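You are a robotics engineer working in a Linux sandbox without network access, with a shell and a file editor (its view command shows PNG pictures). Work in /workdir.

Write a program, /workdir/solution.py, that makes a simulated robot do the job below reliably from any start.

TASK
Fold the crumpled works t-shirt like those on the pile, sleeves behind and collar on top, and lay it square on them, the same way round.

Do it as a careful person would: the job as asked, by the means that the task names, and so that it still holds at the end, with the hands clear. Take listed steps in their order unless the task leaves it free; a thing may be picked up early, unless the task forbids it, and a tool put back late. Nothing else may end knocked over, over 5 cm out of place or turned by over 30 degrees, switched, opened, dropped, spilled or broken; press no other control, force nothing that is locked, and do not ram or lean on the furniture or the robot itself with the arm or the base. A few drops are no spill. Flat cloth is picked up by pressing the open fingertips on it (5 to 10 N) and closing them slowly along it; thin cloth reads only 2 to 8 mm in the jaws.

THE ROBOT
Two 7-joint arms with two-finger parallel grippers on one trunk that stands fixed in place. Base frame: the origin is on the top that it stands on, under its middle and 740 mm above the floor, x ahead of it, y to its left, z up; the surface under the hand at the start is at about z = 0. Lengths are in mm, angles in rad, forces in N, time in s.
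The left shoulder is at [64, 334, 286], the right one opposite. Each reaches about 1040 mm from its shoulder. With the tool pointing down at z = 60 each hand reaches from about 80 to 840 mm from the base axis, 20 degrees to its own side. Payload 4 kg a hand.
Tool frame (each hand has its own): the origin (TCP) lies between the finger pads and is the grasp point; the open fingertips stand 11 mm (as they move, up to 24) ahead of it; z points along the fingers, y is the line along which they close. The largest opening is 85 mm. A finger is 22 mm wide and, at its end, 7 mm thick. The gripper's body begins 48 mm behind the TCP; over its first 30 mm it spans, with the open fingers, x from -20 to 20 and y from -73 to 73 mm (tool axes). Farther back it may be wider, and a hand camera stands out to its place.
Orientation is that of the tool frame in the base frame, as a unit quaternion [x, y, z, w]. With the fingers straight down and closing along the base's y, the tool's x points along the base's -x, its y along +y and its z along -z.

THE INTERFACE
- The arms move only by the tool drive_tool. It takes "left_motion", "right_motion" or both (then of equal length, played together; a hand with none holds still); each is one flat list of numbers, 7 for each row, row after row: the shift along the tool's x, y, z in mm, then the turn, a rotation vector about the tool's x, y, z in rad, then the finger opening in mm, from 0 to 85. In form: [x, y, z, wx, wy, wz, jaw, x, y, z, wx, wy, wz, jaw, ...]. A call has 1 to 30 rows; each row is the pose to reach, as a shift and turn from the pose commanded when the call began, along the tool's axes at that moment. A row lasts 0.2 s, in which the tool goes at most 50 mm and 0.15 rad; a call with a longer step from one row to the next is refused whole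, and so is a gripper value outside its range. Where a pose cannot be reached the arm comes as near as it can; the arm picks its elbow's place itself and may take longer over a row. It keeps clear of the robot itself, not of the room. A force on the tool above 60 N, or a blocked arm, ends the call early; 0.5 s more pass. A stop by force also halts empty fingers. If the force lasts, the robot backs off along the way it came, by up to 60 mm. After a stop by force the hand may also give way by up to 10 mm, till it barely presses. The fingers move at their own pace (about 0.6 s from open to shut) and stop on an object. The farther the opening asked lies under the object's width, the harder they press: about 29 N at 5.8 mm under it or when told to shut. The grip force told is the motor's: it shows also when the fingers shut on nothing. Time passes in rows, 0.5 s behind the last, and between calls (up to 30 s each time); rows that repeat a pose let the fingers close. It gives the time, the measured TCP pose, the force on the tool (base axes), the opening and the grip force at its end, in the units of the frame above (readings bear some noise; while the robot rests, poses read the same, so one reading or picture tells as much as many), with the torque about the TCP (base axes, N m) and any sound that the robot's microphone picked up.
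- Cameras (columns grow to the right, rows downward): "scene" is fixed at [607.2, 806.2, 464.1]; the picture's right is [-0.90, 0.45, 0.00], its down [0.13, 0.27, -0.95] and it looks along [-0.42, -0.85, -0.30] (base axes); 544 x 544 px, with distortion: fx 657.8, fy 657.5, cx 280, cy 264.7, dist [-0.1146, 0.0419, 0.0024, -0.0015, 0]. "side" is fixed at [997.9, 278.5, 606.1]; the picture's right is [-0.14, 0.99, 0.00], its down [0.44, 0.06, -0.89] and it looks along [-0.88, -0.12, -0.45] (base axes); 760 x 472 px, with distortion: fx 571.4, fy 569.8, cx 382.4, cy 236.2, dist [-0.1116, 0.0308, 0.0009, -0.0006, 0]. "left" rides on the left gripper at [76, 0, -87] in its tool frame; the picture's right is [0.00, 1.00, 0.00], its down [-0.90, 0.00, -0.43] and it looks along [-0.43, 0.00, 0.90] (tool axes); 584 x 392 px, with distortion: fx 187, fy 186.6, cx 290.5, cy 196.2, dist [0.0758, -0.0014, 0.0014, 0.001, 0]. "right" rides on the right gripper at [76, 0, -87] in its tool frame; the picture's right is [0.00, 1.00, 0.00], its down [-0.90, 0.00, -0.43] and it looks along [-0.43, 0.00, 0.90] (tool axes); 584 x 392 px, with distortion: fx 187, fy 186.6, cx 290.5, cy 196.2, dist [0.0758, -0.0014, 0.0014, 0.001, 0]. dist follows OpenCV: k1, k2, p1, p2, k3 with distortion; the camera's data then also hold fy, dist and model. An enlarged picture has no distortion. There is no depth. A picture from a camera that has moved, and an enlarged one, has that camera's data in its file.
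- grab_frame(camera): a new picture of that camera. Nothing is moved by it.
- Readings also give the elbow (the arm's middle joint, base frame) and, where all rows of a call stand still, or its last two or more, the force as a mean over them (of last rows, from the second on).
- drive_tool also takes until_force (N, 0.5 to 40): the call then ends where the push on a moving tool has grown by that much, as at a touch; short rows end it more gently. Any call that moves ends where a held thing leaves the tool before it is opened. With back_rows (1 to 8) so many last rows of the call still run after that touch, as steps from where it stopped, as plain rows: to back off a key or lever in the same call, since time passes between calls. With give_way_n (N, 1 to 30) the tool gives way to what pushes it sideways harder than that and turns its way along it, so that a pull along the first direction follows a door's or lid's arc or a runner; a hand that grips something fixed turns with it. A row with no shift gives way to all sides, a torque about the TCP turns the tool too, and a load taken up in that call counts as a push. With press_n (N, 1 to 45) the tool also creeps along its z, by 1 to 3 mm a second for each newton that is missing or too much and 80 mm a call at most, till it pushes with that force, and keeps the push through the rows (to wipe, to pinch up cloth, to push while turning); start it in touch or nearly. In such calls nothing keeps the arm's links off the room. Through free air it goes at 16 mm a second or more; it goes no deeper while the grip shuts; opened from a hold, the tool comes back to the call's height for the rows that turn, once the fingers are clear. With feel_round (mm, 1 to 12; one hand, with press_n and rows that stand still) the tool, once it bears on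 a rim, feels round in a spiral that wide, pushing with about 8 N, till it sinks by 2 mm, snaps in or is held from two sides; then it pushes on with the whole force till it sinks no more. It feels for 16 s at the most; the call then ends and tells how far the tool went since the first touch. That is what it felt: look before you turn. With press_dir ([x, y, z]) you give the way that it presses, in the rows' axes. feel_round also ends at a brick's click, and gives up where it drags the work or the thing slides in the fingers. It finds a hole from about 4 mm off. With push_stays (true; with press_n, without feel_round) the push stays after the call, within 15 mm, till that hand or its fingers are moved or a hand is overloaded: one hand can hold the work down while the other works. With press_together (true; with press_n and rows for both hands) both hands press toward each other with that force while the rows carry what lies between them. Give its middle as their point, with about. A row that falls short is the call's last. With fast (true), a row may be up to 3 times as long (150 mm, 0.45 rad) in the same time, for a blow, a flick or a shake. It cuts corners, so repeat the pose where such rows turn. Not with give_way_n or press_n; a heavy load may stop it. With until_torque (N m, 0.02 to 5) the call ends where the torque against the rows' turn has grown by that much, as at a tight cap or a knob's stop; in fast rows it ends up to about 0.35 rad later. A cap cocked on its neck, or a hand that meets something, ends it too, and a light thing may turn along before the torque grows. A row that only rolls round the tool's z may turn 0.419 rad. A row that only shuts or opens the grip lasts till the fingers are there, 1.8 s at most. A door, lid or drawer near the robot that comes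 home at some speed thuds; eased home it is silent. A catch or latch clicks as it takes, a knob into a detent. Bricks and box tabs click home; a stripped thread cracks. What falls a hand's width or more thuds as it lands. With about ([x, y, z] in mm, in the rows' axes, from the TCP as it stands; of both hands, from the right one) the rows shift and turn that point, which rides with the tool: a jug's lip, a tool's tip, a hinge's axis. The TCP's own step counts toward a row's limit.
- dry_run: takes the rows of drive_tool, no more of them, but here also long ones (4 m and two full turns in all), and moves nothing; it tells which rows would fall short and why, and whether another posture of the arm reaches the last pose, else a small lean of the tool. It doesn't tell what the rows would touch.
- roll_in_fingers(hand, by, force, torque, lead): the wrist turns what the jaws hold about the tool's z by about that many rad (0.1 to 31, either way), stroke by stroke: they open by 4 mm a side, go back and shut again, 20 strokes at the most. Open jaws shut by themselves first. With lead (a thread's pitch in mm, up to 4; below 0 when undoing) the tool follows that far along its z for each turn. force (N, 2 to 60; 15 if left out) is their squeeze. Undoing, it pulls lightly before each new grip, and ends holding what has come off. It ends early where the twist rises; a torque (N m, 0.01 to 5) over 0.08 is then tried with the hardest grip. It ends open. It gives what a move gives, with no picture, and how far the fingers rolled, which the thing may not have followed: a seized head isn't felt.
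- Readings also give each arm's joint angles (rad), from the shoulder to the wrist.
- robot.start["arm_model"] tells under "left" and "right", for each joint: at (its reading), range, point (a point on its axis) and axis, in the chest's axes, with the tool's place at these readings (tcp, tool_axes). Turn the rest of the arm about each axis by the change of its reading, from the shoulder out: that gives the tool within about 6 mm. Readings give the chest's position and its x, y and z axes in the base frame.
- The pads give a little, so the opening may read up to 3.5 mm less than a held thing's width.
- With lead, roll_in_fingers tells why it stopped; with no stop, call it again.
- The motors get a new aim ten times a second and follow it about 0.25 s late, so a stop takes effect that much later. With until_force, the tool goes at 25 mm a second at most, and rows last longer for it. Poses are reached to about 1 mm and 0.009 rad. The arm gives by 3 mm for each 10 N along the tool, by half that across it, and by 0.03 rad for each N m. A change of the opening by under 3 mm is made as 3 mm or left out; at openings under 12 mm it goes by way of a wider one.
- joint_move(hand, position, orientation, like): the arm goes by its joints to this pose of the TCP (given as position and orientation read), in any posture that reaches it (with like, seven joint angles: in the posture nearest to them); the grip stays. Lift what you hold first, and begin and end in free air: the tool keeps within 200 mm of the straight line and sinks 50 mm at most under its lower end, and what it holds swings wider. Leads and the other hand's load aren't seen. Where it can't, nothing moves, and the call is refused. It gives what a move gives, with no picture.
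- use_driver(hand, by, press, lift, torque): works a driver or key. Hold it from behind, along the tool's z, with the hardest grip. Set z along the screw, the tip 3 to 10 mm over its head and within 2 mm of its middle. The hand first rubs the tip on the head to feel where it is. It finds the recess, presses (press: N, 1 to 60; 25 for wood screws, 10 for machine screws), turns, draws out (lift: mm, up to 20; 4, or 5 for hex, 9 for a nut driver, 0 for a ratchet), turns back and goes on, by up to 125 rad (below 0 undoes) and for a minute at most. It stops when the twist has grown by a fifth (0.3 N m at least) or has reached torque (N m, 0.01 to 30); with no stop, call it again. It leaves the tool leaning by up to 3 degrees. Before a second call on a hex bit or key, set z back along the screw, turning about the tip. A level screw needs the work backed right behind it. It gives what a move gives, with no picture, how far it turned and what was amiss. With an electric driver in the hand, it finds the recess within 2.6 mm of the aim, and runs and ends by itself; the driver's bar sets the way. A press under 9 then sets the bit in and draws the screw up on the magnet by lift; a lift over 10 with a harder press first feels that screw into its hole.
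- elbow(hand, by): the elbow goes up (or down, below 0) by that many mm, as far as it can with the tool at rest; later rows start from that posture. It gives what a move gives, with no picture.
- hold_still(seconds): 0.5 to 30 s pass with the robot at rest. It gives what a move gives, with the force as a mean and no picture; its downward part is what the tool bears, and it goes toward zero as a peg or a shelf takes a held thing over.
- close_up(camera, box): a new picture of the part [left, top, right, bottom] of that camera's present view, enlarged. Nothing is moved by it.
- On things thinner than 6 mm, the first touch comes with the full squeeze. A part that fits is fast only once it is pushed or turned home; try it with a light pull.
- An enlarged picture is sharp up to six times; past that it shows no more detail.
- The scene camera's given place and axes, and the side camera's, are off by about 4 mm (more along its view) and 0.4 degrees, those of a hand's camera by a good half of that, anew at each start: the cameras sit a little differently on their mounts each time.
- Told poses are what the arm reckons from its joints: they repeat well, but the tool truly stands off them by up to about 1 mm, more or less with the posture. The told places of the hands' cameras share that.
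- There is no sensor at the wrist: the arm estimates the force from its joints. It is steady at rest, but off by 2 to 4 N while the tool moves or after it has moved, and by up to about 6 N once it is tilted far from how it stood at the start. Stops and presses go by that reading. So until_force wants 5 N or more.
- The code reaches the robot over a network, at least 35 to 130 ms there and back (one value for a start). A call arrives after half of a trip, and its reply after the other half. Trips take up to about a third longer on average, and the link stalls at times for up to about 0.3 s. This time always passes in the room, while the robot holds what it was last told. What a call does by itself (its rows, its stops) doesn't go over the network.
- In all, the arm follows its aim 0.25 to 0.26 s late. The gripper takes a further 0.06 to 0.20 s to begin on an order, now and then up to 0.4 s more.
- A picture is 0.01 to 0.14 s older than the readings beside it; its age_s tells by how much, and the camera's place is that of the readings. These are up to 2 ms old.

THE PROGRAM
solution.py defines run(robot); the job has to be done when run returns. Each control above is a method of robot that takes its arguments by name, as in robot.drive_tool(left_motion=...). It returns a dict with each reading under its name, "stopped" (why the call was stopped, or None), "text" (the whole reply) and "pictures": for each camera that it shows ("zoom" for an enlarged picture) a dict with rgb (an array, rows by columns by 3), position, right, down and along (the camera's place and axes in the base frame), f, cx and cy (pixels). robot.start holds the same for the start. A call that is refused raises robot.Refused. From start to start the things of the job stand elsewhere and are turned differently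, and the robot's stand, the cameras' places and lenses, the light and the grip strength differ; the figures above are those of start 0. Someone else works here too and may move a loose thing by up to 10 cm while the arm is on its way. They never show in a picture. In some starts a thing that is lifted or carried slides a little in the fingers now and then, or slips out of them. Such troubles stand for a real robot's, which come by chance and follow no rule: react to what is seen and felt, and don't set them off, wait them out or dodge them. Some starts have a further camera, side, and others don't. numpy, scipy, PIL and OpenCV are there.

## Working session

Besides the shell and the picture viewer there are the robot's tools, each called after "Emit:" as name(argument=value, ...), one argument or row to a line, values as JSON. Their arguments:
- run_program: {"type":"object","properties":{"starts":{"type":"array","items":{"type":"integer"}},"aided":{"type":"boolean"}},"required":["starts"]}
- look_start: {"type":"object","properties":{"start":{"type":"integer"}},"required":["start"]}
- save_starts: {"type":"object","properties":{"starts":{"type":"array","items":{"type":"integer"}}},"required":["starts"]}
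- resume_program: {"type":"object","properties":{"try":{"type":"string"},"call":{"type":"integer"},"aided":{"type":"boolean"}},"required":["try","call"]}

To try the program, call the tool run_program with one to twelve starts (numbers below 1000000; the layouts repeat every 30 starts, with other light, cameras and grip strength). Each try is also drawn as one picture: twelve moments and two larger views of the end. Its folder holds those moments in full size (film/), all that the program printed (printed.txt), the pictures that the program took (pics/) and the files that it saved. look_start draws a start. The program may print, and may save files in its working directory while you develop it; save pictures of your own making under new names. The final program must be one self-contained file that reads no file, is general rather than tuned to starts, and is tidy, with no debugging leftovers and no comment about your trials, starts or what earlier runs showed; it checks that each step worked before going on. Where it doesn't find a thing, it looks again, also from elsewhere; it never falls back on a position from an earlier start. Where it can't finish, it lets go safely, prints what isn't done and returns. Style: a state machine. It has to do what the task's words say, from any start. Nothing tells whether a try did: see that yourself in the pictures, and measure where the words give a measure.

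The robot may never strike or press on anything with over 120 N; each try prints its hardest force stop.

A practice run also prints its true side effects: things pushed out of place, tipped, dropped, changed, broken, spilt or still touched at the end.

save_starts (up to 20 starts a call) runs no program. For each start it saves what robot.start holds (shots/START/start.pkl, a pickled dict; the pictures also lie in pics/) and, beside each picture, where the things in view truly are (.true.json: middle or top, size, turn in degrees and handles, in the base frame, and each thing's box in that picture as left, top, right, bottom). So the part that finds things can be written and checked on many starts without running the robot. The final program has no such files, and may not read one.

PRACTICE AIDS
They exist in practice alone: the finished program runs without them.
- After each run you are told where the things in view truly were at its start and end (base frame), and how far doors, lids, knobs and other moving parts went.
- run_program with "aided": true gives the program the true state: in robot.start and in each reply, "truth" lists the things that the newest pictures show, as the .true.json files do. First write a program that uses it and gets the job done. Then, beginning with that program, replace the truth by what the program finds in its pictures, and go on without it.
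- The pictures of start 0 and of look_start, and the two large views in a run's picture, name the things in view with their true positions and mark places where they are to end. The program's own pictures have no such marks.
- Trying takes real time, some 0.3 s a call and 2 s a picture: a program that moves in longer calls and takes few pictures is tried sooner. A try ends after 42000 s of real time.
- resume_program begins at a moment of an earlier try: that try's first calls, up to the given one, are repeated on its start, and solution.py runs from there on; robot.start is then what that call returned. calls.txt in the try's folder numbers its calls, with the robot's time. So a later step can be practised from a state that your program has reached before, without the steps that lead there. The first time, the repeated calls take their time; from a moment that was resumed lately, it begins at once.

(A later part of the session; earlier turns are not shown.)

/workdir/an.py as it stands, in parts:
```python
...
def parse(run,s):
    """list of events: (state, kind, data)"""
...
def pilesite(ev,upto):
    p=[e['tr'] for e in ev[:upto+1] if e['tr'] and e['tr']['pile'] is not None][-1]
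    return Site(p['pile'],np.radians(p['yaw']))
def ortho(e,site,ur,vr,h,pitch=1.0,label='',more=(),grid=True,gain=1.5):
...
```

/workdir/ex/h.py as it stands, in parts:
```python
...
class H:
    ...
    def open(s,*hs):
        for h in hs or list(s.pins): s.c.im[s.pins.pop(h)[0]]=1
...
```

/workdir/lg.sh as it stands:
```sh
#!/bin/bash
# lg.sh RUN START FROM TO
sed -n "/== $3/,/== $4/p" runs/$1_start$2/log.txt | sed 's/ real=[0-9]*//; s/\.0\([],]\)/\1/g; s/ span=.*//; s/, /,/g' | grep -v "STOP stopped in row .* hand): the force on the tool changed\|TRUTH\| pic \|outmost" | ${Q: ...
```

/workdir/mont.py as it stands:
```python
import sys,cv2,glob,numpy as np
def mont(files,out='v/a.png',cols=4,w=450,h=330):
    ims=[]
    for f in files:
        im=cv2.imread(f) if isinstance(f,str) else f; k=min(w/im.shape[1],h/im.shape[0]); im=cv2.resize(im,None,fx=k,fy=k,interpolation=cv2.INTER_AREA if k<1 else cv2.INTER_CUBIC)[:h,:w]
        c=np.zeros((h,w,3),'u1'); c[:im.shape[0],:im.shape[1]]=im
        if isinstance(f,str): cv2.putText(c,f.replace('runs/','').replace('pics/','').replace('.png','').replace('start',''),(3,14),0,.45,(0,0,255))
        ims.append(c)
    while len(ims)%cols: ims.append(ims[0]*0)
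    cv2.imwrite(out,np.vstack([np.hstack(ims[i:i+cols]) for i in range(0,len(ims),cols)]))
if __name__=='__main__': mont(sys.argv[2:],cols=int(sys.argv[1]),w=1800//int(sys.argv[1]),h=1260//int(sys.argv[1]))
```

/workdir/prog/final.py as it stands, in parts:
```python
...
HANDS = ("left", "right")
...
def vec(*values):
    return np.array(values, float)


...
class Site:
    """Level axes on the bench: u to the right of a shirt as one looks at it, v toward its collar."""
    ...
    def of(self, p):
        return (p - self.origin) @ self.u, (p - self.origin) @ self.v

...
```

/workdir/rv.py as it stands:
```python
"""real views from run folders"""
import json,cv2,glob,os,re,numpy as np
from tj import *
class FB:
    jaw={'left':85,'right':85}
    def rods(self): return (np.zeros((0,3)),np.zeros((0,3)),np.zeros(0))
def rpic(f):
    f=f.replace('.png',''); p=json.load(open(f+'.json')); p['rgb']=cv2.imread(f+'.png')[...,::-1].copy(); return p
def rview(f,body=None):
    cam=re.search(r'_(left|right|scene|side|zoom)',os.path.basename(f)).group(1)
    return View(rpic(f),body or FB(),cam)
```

View /workdir/v/a.png

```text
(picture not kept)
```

```bash
cd /workdir; for s in 7 9 12 0 23; do grep TRUTH runs/011_start$s/log.txt | tail -1 | cut -c1-900; done; tail -25 runs/011_start7/printed.txt | cut -c1-400
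```

```text
  TRUTH {'s': {'name': 'works t-shirt', 'centre': [531.0, 329.0, 52.0], 'corners': [[312.0, 344.0, 44.0], [566.0, 127.0, 72.0], [725.0, 324.0, 79.0], [499.0, 534.0, 43.0]], 'top_z': 98.0, 'own_corners': [[438.0, 416.0, 45.0], [462.0, 447.0, 40.0], [468.0, 299.0, 40.0], [516.0, 428.0, 49.0]], 'lies_open': 0.27, 'neck': [398.0, 467.0, 41.0]}, 'p': {'name': 'folded works t-shirt', 'centre': [529.0, 355.0, 29.0], 'size': [286.0, 372.0, 20.0], 'yaw': 47.0, 'tilt': 0, 'foot_top_z': [20.0, 39.0]}}
  TRUTH {'s': {'name': 'works t-shirt', 'centre': [575.0, 290.0, 53.0], 'corners': [[357.0, 307.0, 40.0], [599.0, 93.0, 59.0], [780.0, 273.0, 77.0], [547.0, 498.0, 50.0]], 'top_z': 87.0, 'own_corners': [[472.0, 367.0, 52.0], [516.0, 440.0, 41.0], [547.0, 250.0, 40.0], [507.0, 374.0, 57.0]], 'lies_open': 0.27, 'neck': [458.0, 430.0, 41.0]}, 'p': {'name': 'folded works t-shirt', 'centre': [565.0, 320.0, 29.0], 'size': [286.0, 372.0, 20.0], 'yaw': 46.0, 'tilt': 0, 'foot_top_z': [20.0, 39.0]}}
  TRUTH {'s': {'name': 'works t-shirt', 'centre': [536.0, 339.0, 52.0], 'corners': [[320.0, 345.0, 49.0], [561.0, 136.0, 64.0], [730.0, 304.0, 72.0], [506.0, 539.0, 51.0]], 'top_z': 81.0, 'own_corners': [[424.0, 413.0, 41.0], [451.0, 449.0, 41.0], [492.0, 324.0, 44.0], [526.0, 425.0, 55.0]], 'lies_open': 0.27, 'neck': [409.0, 469.0, 42.0]}, 'p': {'name': 'folded works t-shirt', 'centre': [530.0, 356.0, 29.0], 'size': [286.0, 372.0, 20.0], 'yaw': 46.0, 'tilt': 0, 'foot_top_z': [20.0, 39.0]}}
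  TRUTH {'s': {'name': 'works t-shirt', 'centre': [560.0, 340.0, 54.0], 'corners': [[325.0, 379.0, 38.0], [576.0, 138.0, 63.0], [751.0, 313.0, 72.0], [462.0, 540.0, 41.0]], 'top_z': 110.0, 'own_corners': [[489.0, 401.0, 52.0], [497.0, 411.0, 41.0], [503.0, 332.0, 40.0], [542.0, 450.0, 47.0]], 'lies_open': 0.28, 'neck': [415.0, 476.0, 41.0]}, 'p': {'name': 'folded works t-shirt', 'centre': [544.0, 362.0, 29.0], 'size': [286.0, 372.0, 20.0], 'yaw': 48.0, 'tilt': 0, 'foot_top_z': [20.0, 39.0]}}
  TRUTH {'s': {'name': 'works t-shirt', 'centre': [547.0, 335.0, 54.0], 'corners': [[331.0, 380.0, 37.0], [583.0, 135.0, 64.0], [743.0, 329.0, 55.0], [490.0, 569.0, 44.0]], 'top_z': 113.0, 'own_corners': [[446.0, 324.0, 58.0], [505.0, 371.0, 54.0], [465.0, 356.0, 43.0], [521.0, 427.0, 47.0]], 'lies_open': 0.29, 'neck': [403.0, 480.0, 41.0]}, 'p': {'name': 'folded works t-shirt', 'centre': [543.0, 366.0, 29.0], 'size': [286.0, 372.0, 20.0], 'yaw': 45.0, 'tilt': 0, 'foot_top_z': [20.0, 39.0]}}
```

```bash
cd /workdir; for s in 7 8 9 11 12 13 15 18 0 1 23 2; do echo "--$s"; awk '/^== /{st=$2} /^  best_spot/&&st=="take_lowest"{sub(/.*-> /,""); printf "%s ", $0} /^  pinch_tip/&&st=="take_lowest"{sub(/.*-> /,""); print " tip", $0}' runs/011_start$s/log.txt | cut -c1-200; done
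```

```text
--7
([320. 170.   0.], [ 0.27 -0.96  0.  ])  tip [366.07  98.96   0.  ]
--8
([320. 170.   0.], [ 0.27 -0.96  0.  ])  tip [364.12  94.55   0.  ]
([320. 170.   0.], [ 0.27 -0.96  0.  ])  tip [298.39 133.53   0.  ]
([320. 170.   0.], [ 0.27 -0.96  0.  ])  tip [331.9 116.6   0. ]
--9
([330. 140.   0.], [ 0.27 -0.96  0.  ])  tip [367.29  70.68   0.  ]
--11
([330. 180.   0.], [ 0.27 -0.96  0.  ])  tip [343.13 243.51   0.  ]
([290. -10.   0.], [0.36 0.93 0.  ]) 
--12
([330. 180.   0.], [ 0.27 -0.96  0.  ])  tip [420.   121.14   0.  ]
--13
([320. 170.   0.], [ 0.27 -0.96  0.  ])  tip [394.48  94.34   0.  ]
([320. 170.   0.], [ 0.27 -0.96  0.  ])  tip [298.14 134.22   0.  ]
([290. -10.   0.], [0.36 0.93 0.  ])  tip [229.66 -52.41   0.  ]
--15
([330. 180.   0.], [ 0.17 -0.99  0.  ])  tip [416.68 115.19   0.  ]
([330. 180.   0.], [ 0.17 -0.99  0.  ])  tip [355.11 190.03   0.  ]
([330. 180.   0.], [ 0.17 -0.99  0.  ])  tip [332.3  196.08   0.  ]
--18
([310. 150.   0.], [ 0.27 -0.96  0.  ])  tip [347.7  226.37   0.  ]
([310. 150.   0.], [ 0.27 -0.96  0.  ])  tip [269.43 229.63   0.  ]
([310. 150.   0.], [ 0.27 -0.96  0.  ])  tip [267.56 200.06   0.  ]
--0
([320. 170.   0.], [ 0.27 -0.96  0.  ])  tip [413.95 123.18   0.  ]
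--1
([320. 160.   0.], [ 0.27 -0.96  0.  ]) ([320. 160.   0.], [ 0.27 -0.96  0.  ])  tip [439.92  26.07   0.  ]
([320. 160.   0.], [ 0.27 -0.96  0.  ])  tip [306.9   70.67   0.  ]
([320. 160.   0.], [ 0.27 -0.96  0.  ])  tip [342.04  80.62   0.  ]
--23
([330. 180.   0.], [ 0.27 -0.96  0.  ])  tip [248.41 233.34   0.  ]
([290. -10.   0.], [0.36 0.93 0.  ])  tip [374.92 -32.01   0.  ]
--2
([350. 200.   0.], [ 0.17 -0.99  0.  ])  tip [402.33 271.08   0.  ]
([300. -10.   0.], [0.36 0.93 0.  ])  tip [225.88 -33.97   0.  ]
([350. 200.   0.], [ 0.17 -0.99  0.  ])  tip [359.38 235.36   0.  ]
([300. -10.   0.], [0.36 0.93 0.  ])  tip [232.42 -32.32   0.  ]
```

```bash
cd /workdir; cat > fin.py <<'E'
import sys; from an import *
def fin(run,s):
    L=[l for l in open(f'runs/{run}_start{s}/log.txt') if l.startswith('  TRUTH')]
    if not L: return
    T=ast.literal_eval(L[-1].strip()[6:]); p=T['p']; site=Site(vec(*p['centre']),np.radians(p['yaw'])); f=lambda q:np.round([*site.of(vec(*q)),q[2]]).astype(int).tolist()
    print(s,'centre',f(T['s']['centre']),'corners',[f(q) for q in T['s']['corners']],'own',[f(q) for q in T['s']['own_corners']],'neck',f(T['s']['neck']),'top',T['s']['top_z'])
if __name__=='__main__':
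    for s in sys.argv[2:]: fin(sys.argv[1],int(s))
E
python3 fin.py 011 7 9 12 0 23; python3 - <<'E'
from an import *
ims=[]
for s in (7,9,12,0,23):
    ev=parse('011',s); i=[k for k,e in enumerate(ev) if e['state']=='inspect'][0]; site=pilesite(ev,i)
    ims.append(ortho(ev[i],site,(-220,220),(-260,260),62.,1.0,str(s)))
for s in (7,9,12,0,23):
    f=sorted(glob.glob(f'runs/011_start{s}/film/*.png')); ims.append(f[-1])
mont(ims,cols=5,w=370,h=440)
print(f)
E
```

```text
7 centre [-18, -19, 52] corners [[-156, 151, 44], [-142, -183, 72], [111, -164, 79], [110, 144, 43]] own [[-17, 108, 45], [22, 112, 40], [-83, 6, 40], [45, 59, 49]] neck [-7, 172, 41] top 98.0
9 centre [-15, -28, 53] corners [[-154, 141, 40], [-140, -182, 59], [116, -187, 77], [116, 137, 50]] own [[-31, 100, 52], [52, 119, 41], [-63, -36, 40], [-1, 79, 57]] neck [5, 153, 41] top 87.0
12 centre [-8, -16, 52] corners [[-154, 143, 49], [-137, -175, 64], [102, -180, 72], [115, 144, 51]] own [[-33, 116, 41], [12, 121, 41], [-49, 5, 44], [47, 51, 55]] neck [-3, 166, 42] top 81.0
0 centre [-6, -27, 54] corners [[-134, 174, 38], [-145, -174, 63], [102, -187, 72], [77, 180, 41]] own [[-8, 67, 52], [5, 68, 41], [-50, 10, 40], [64, 60, 47]] neck [-2, 172, 41] top 110.0
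23 centre [-19, -25, 54] corners [[-140, 160, 37], [-135, -192, 64], [115, -168, 55], [106, 181, 44]] own [[-98, 39, 58], [-23, 30, 54], [-62, 48, 43], [28, 59, 47]] neck [-18, 180, 41] top 113.0
['runs/011_start23/film/00_0s.png', 'runs/011_start23/film/01_21s.png', 'runs/011_start23/film/02_44s.png', 'runs/011_start23/film/03_66s.png', 'runs/011_start23/film/04_82s.png', 'runs/011_start23/film/05_100s.png', 'runs/011_start23/film/06_114s.png', 'runs/011_start23/film/07_129s.png', 'runs/011_start23/film/08_146s.png', 'runs/011_start23/film/09_162s.png', 'runs/011_start23/film/10_194s.png', 'runs/011_start23/film/11_230s.png']
```

View /workdir/v/a.png

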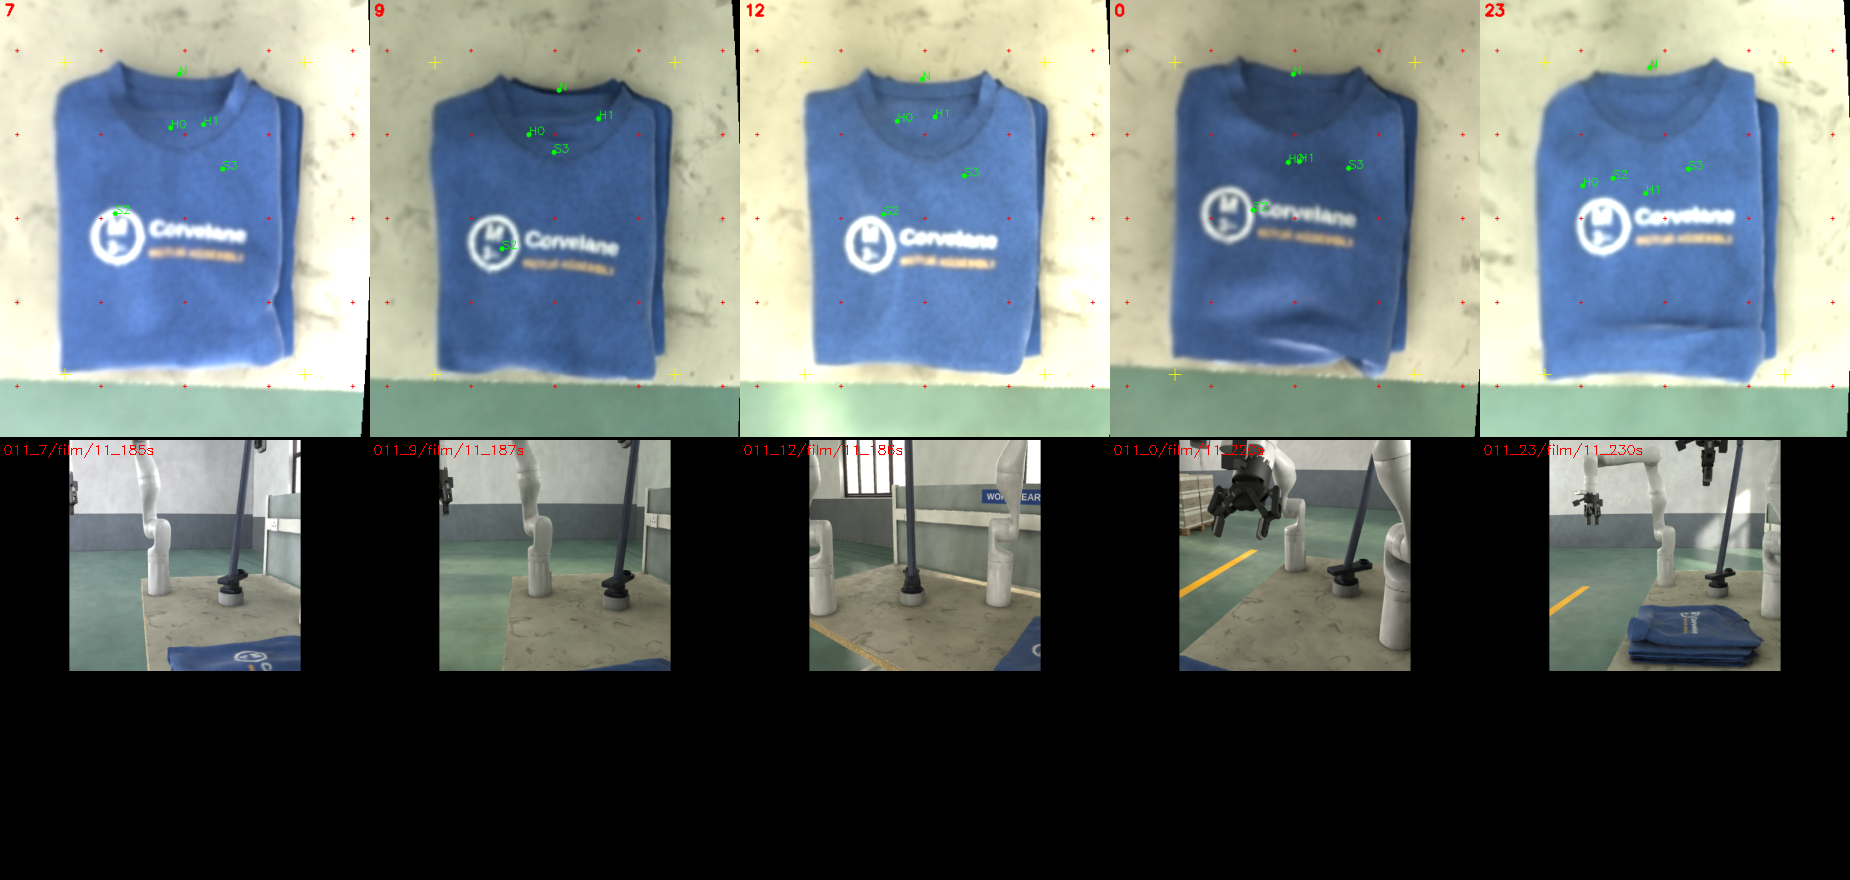

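```bash
cd /workdir; for s in 7 9 12 0 23; do echo "-- $s"; Q=cat W=330 ./lg.sh 011 $s fold_across inspect | grep -v "^  find_logo\|STOP" | sed 's/ F\[[^]]*\] q\[[^]]*\]//g' | grep "press_n\|until\|find_seams\|stretch" | cut -c1-150; done; python3 - <<'E'
from an import *
ims=[]
for s in (7,9,12,0,23):
    ev=parse('011',s); i=[k for k,e in enumerate(ev) if e['state']=='fold_across' and e['cam'] in HANDS]; site=pilesite(ev,i[0])
    ims.append(ortho(ev[i[0]],site,(-400,400),(-300,500),10.,2.0,str(s),more=[ev[i[1]]]))
for s in (7,9,12,0,23):
    ev=parse('011',s); i=[k for k,e in enumerate(ev) if e['state']=='fold_sides' and e['cam'] in HANDS]; site=pilesite(ev,i[0])
    ims.append(ortho(ev[i[0]],site,(-500,300),(-300,500),25.,2.0,str(s)))
mont(ims,cols=5,w=380,h=380)
E
```

```text
-- 7
  find_seams((View,View)) -> ([279.87 260.1    0.  ],[569.92 561.09   0.  ])
   #75 drive 6 {'press_n': 7} t=133.7 | l [571,561,0] w49.9 | r [280,261,0] w50.4
   #76 drive 3 {'press_n': 7} t=137.1 | l [573,562,3] w3.5 | r [281,263,2] w3.3
   #79 drive 2 {'until_force': 6} t=143.0 | l [497,553,410] w3.5 | r [172,214,412] w3.3
  stretch(470.0) -> 469.7
   #87 drive 6 {'press_n': 7} t=160.6 | l [325,223,1] w50.4 | r [503,53,2] w50.4
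   #88 drive 3 {'press_n': 7} t=163.7 | l [326,222,5] w4.8 | r [503,54,5] w6.8
-- 9
  find_seams((View,View)) -> ([315.21 258.82   0.  ],[596.65 554.2    0.  ])
   #75 drive 6 {'press_n': 7} t=130.3 | l [598,553,0] w50.5 | r [316,259,-1] w50.8
   #76 drive 3 {'press_n': 7} t=138.1 | l [599,554,3] w3.2 | r [317,260,3] w7.3
   #79 drive 2 {'until_force': 6} t=143.1 | l [533,518,416] w3.2 | r [208,178,412] w4.1
  stretch(470.0) -> 470.0
   #87 drive 6 {'press_n': 7} t=161.4 | l [367,191,4] w50.5 | r [545,24,2] w50.5
   #88 drive 3 {'press_n': 7} t=168.2 | l [369,191,6] w5.9 | r [546,25,5] w8.1
-- 12
  find_seams((View,View)) -> ([299.45 275.92   0.  ],[580.56 571.62   0.  ])
   #75 drive 6 {'press_n': 7} t=132.9 | l [582,571,-1] w50.5 | r [300,278,-2] w50.5
   #76 drive 3 {'press_n': 7} t=139.9 | l [583,571,3] w3.5 | r [300,278,2] w4.3
   #79 drive 2 {'until_force': 6} t=145.0 | l [503,558,416] w3.5 | r [179,219,414] w4.3
  stretch(470.0) -> 468.7
   #87 drive 6 {'press_n': 7} t=163.5 | l [338,224,1] w50.8 | r [516,53,2] w50.5
   #88 drive 3 {'press_n': 7} t=166.1 | l [339,224,5] w5.9 | r [516,54,4] w3.5
-- 0
  find_seams((View,View)) -> ([305.7  274.75   0.  ],[587.75 569.56   0.  ])
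   #83 drive 6 {'press_n': 7} t=152.1 | l [589,570,-1] w50.5 | r [306,276,0] w50.0
   #84 drive 3 {'press_n': 7} t=155.2 | l [589,571,2] w4.1 | r [308,278,4] w3.5
   #87 drive 2 {'until_force': 6} t=160.3 | l [512,569,413] w4.1 | r [186,231,411] w3.5
  stretch(470.0) -> 469.6
   #95 drive 6 {'press_n': 7} t=177.9 | l [346,248,2] w50.5 | r [524,79,2] w50.8
   #96 drive 3 {'press_n': 7} t=184.9 | l [347,248,5] w4.9 | r [525,80,6] w8.1
-- 23
  find_seams((View,View)) -> ([338.71 294.91   0.  ],[622.58 579.56   0.  ])
   #98 drive 6 {'press_n': 7} t=171.6 | l [624,581,-1] w50.8 | r [339,295,0] w50.5
   #99 drive 3 {'press_n': 7} t=174.4 | l [624,582,3] w5.6 | r [339,297,2] w3.6
   #102 drive 2 {'until_force': 6} t=179.2 | l [519,561,414] w5.0 | r [186,230,414] w3.6
  stretch(470.0) -> 469.4
   #110 drive 6 {'press_n': 7} t=195.6 | l [329,221,3] w50.5 | r [503,49,1] w50.2
   #111 drive 3 {'press_n': 7} t=198.4 | l [329,222,4] w5.0 | r [505,50,5] w7.3
```

View /workdir/v/a.png

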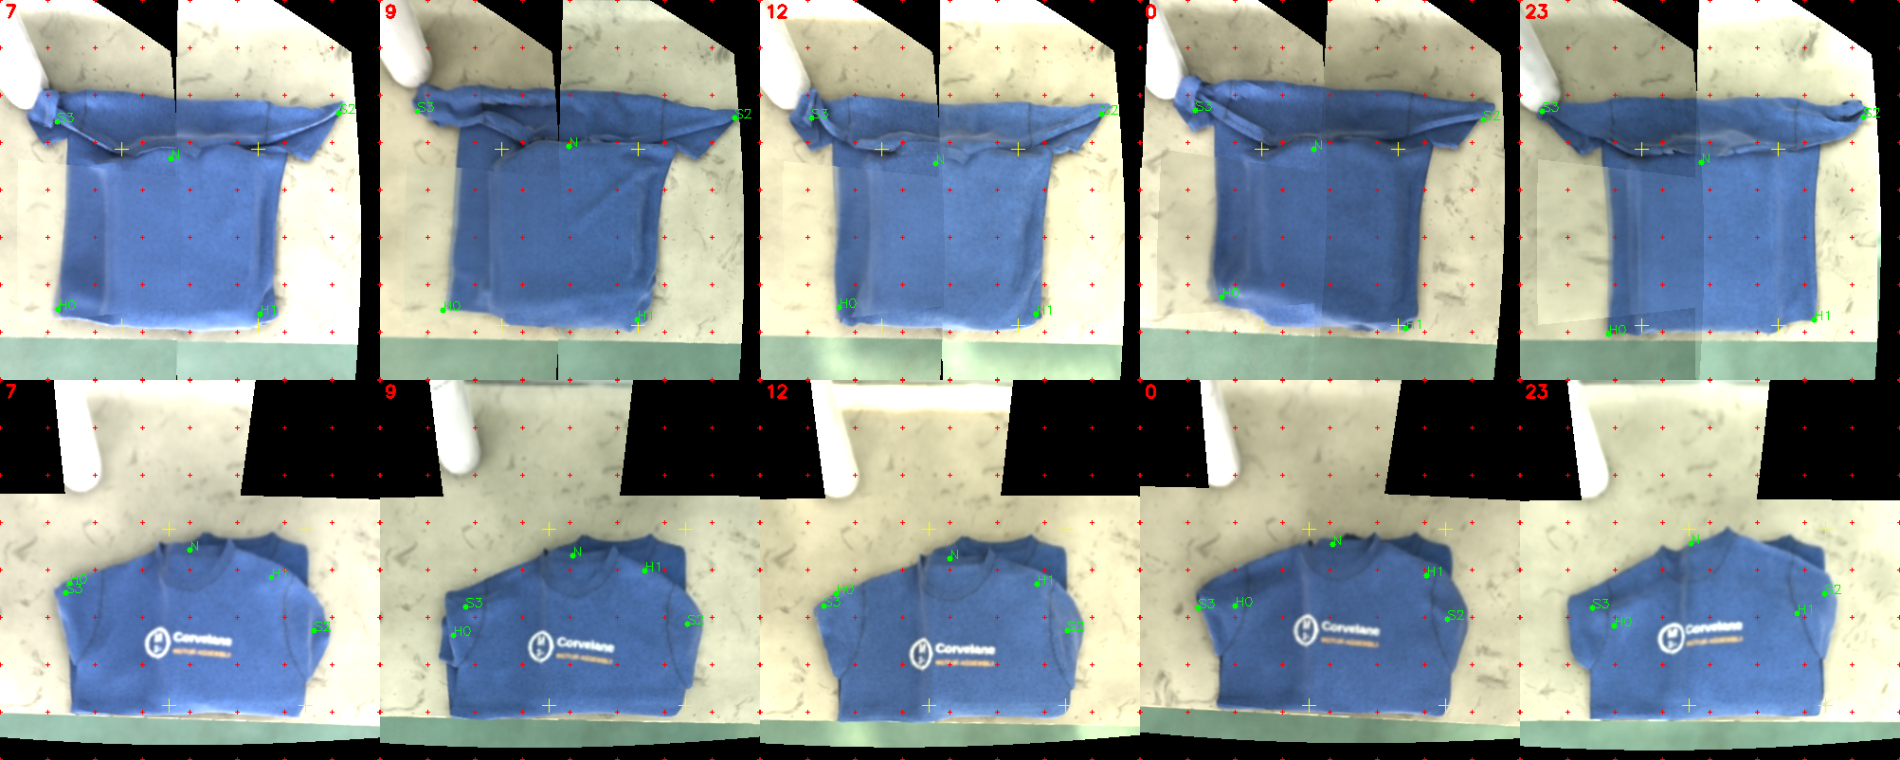

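```bash
cd /workdir; python3 - <<'E'
from an import *
fs=[]
for s in (7,9,12,0,23):
    ev=parse('011',s)
    L=[e for e in ev if e['state'] in('fold_across','fold_sides') and e['cam'] not in HANDS]
    site=pilesite(ev,ev.index(L[0]))
    for e in L:
        if e['tr']: print(s,e['state'],e['t'],[np.round([*site.of(p),p[2]]).astype(int).tolist() for p in [*e['tr']['C'],e['tr']['neck']]])
    fs+=([e['f'] for e in L]+[L[-1]['f']]*4)[:4]
mont(fs,cols=4,w=470,h=292)
E
```

```text
7 fold_across 140.7 [[-364, 137, 132], [58, 106, 102], [123, 132, 196], [-346, 175, 166], [-92, 170, 57]]
7 fold_across 147.1 [[-358, 73, 2], [73, 83, 41], [161, -28, 1], [-366, 54, 18], [-99, 143, 41]]
7 fold_sides 167.8 [[-116, 109, 463], [-116, 109, 240], [-96, -1, 105], [-124, 68, 402], [-79, 161, 448]]
7 fold_sides 174.8 [[-20, 110, 50], [22, 112, 40], [-82, 7, 40], [45, 59, 49], [-10, 172, 41]]
9 fold_across 141.0 [[-370, 104, 146], [70, 111, 92], [105, 125, 209], [-315, 150, 149], [-83, 181, 69]]
9 fold_across 147.9 [[-349, -36, 1], [59, 97, 57], [148, -14, 19], [-323, 23, 1], [-94, 130, 41]]
9 fold_sides 172.2 [[-95, 65, 465], [-94, 118, 272], [-78, -30, 104], [-139, 80, 415], [-98, 149, 440]]
9 fold_sides 178.3 [[-32, 100, 51], [52, 119, 41], [-63, -36, 40], [-4, 79, 57], [3, 152, 41]]
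12 fold_across 142.8 [[-358, 140, 122], [83, 84, 110], [119, 133, 212], [-359, 173, 181], [-100, 176, 81]]
12 fold_across 149.1 [[-348, 56, 9], [85, 71, 41], [149, -27, 15], [-372, 33, 1], [-100, 125, 41]]
12 fold_sides 170.2 [[-128, 100, 480], [-105, 121, 229], [-71, -2, 107], [-138, 50, 406], [-89, 156, 451]]
12 fold_sides 176.3 [[-33, 116, 41], [12, 121, 41], [-49, 5, 45], [46, 50, 55], [-5, 165, 46]]
0 fold_across 158.2 [[-307, 119, 146], [108, 121, 116], [139, 137, 178], [-335, 188, 147], [-80, 177, 52]]
0 fold_across 164.3 [[-304, 28, 4], [104, 87, 41], [148, -5, 26], [-384, 28, 1], [-95, 154, 41]]
0 fold_sides 189.1 [[-92, 65, 457], [-144, 68, 246], [-77, 10, 115], [-110, 62, 386], [-92, 157, 446]]
0 fold_sides 195.9 [[-10, 68, 52], [5, 68, 41], [-50, 10, 40], [63, 60, 47], [-3, 171, 41]]
23 fold_across 177.2 [[-341, 106, 131], [74, 139, 173], [104, 135, 136], [-335, 160, 165], [-136, 177, 36]]
23 fold_across 183.1 [[-308, -17, 2], [85, 8, 41], [141, 49, 36], [-351, 23, 6], [-139, 156, 34]]
23 fold_sides 202.3 [[-103, 29, 549], [-123, 33, 201], [-90, 39, 104], [-117, 63, 409], [-107, 158, 448]]
23 fold_sides 208.6 [[-99, 40, 57], [-24, 31, 54], [-62, 48, 43], [27, 59, 47], [-21, 179, 41]]
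```

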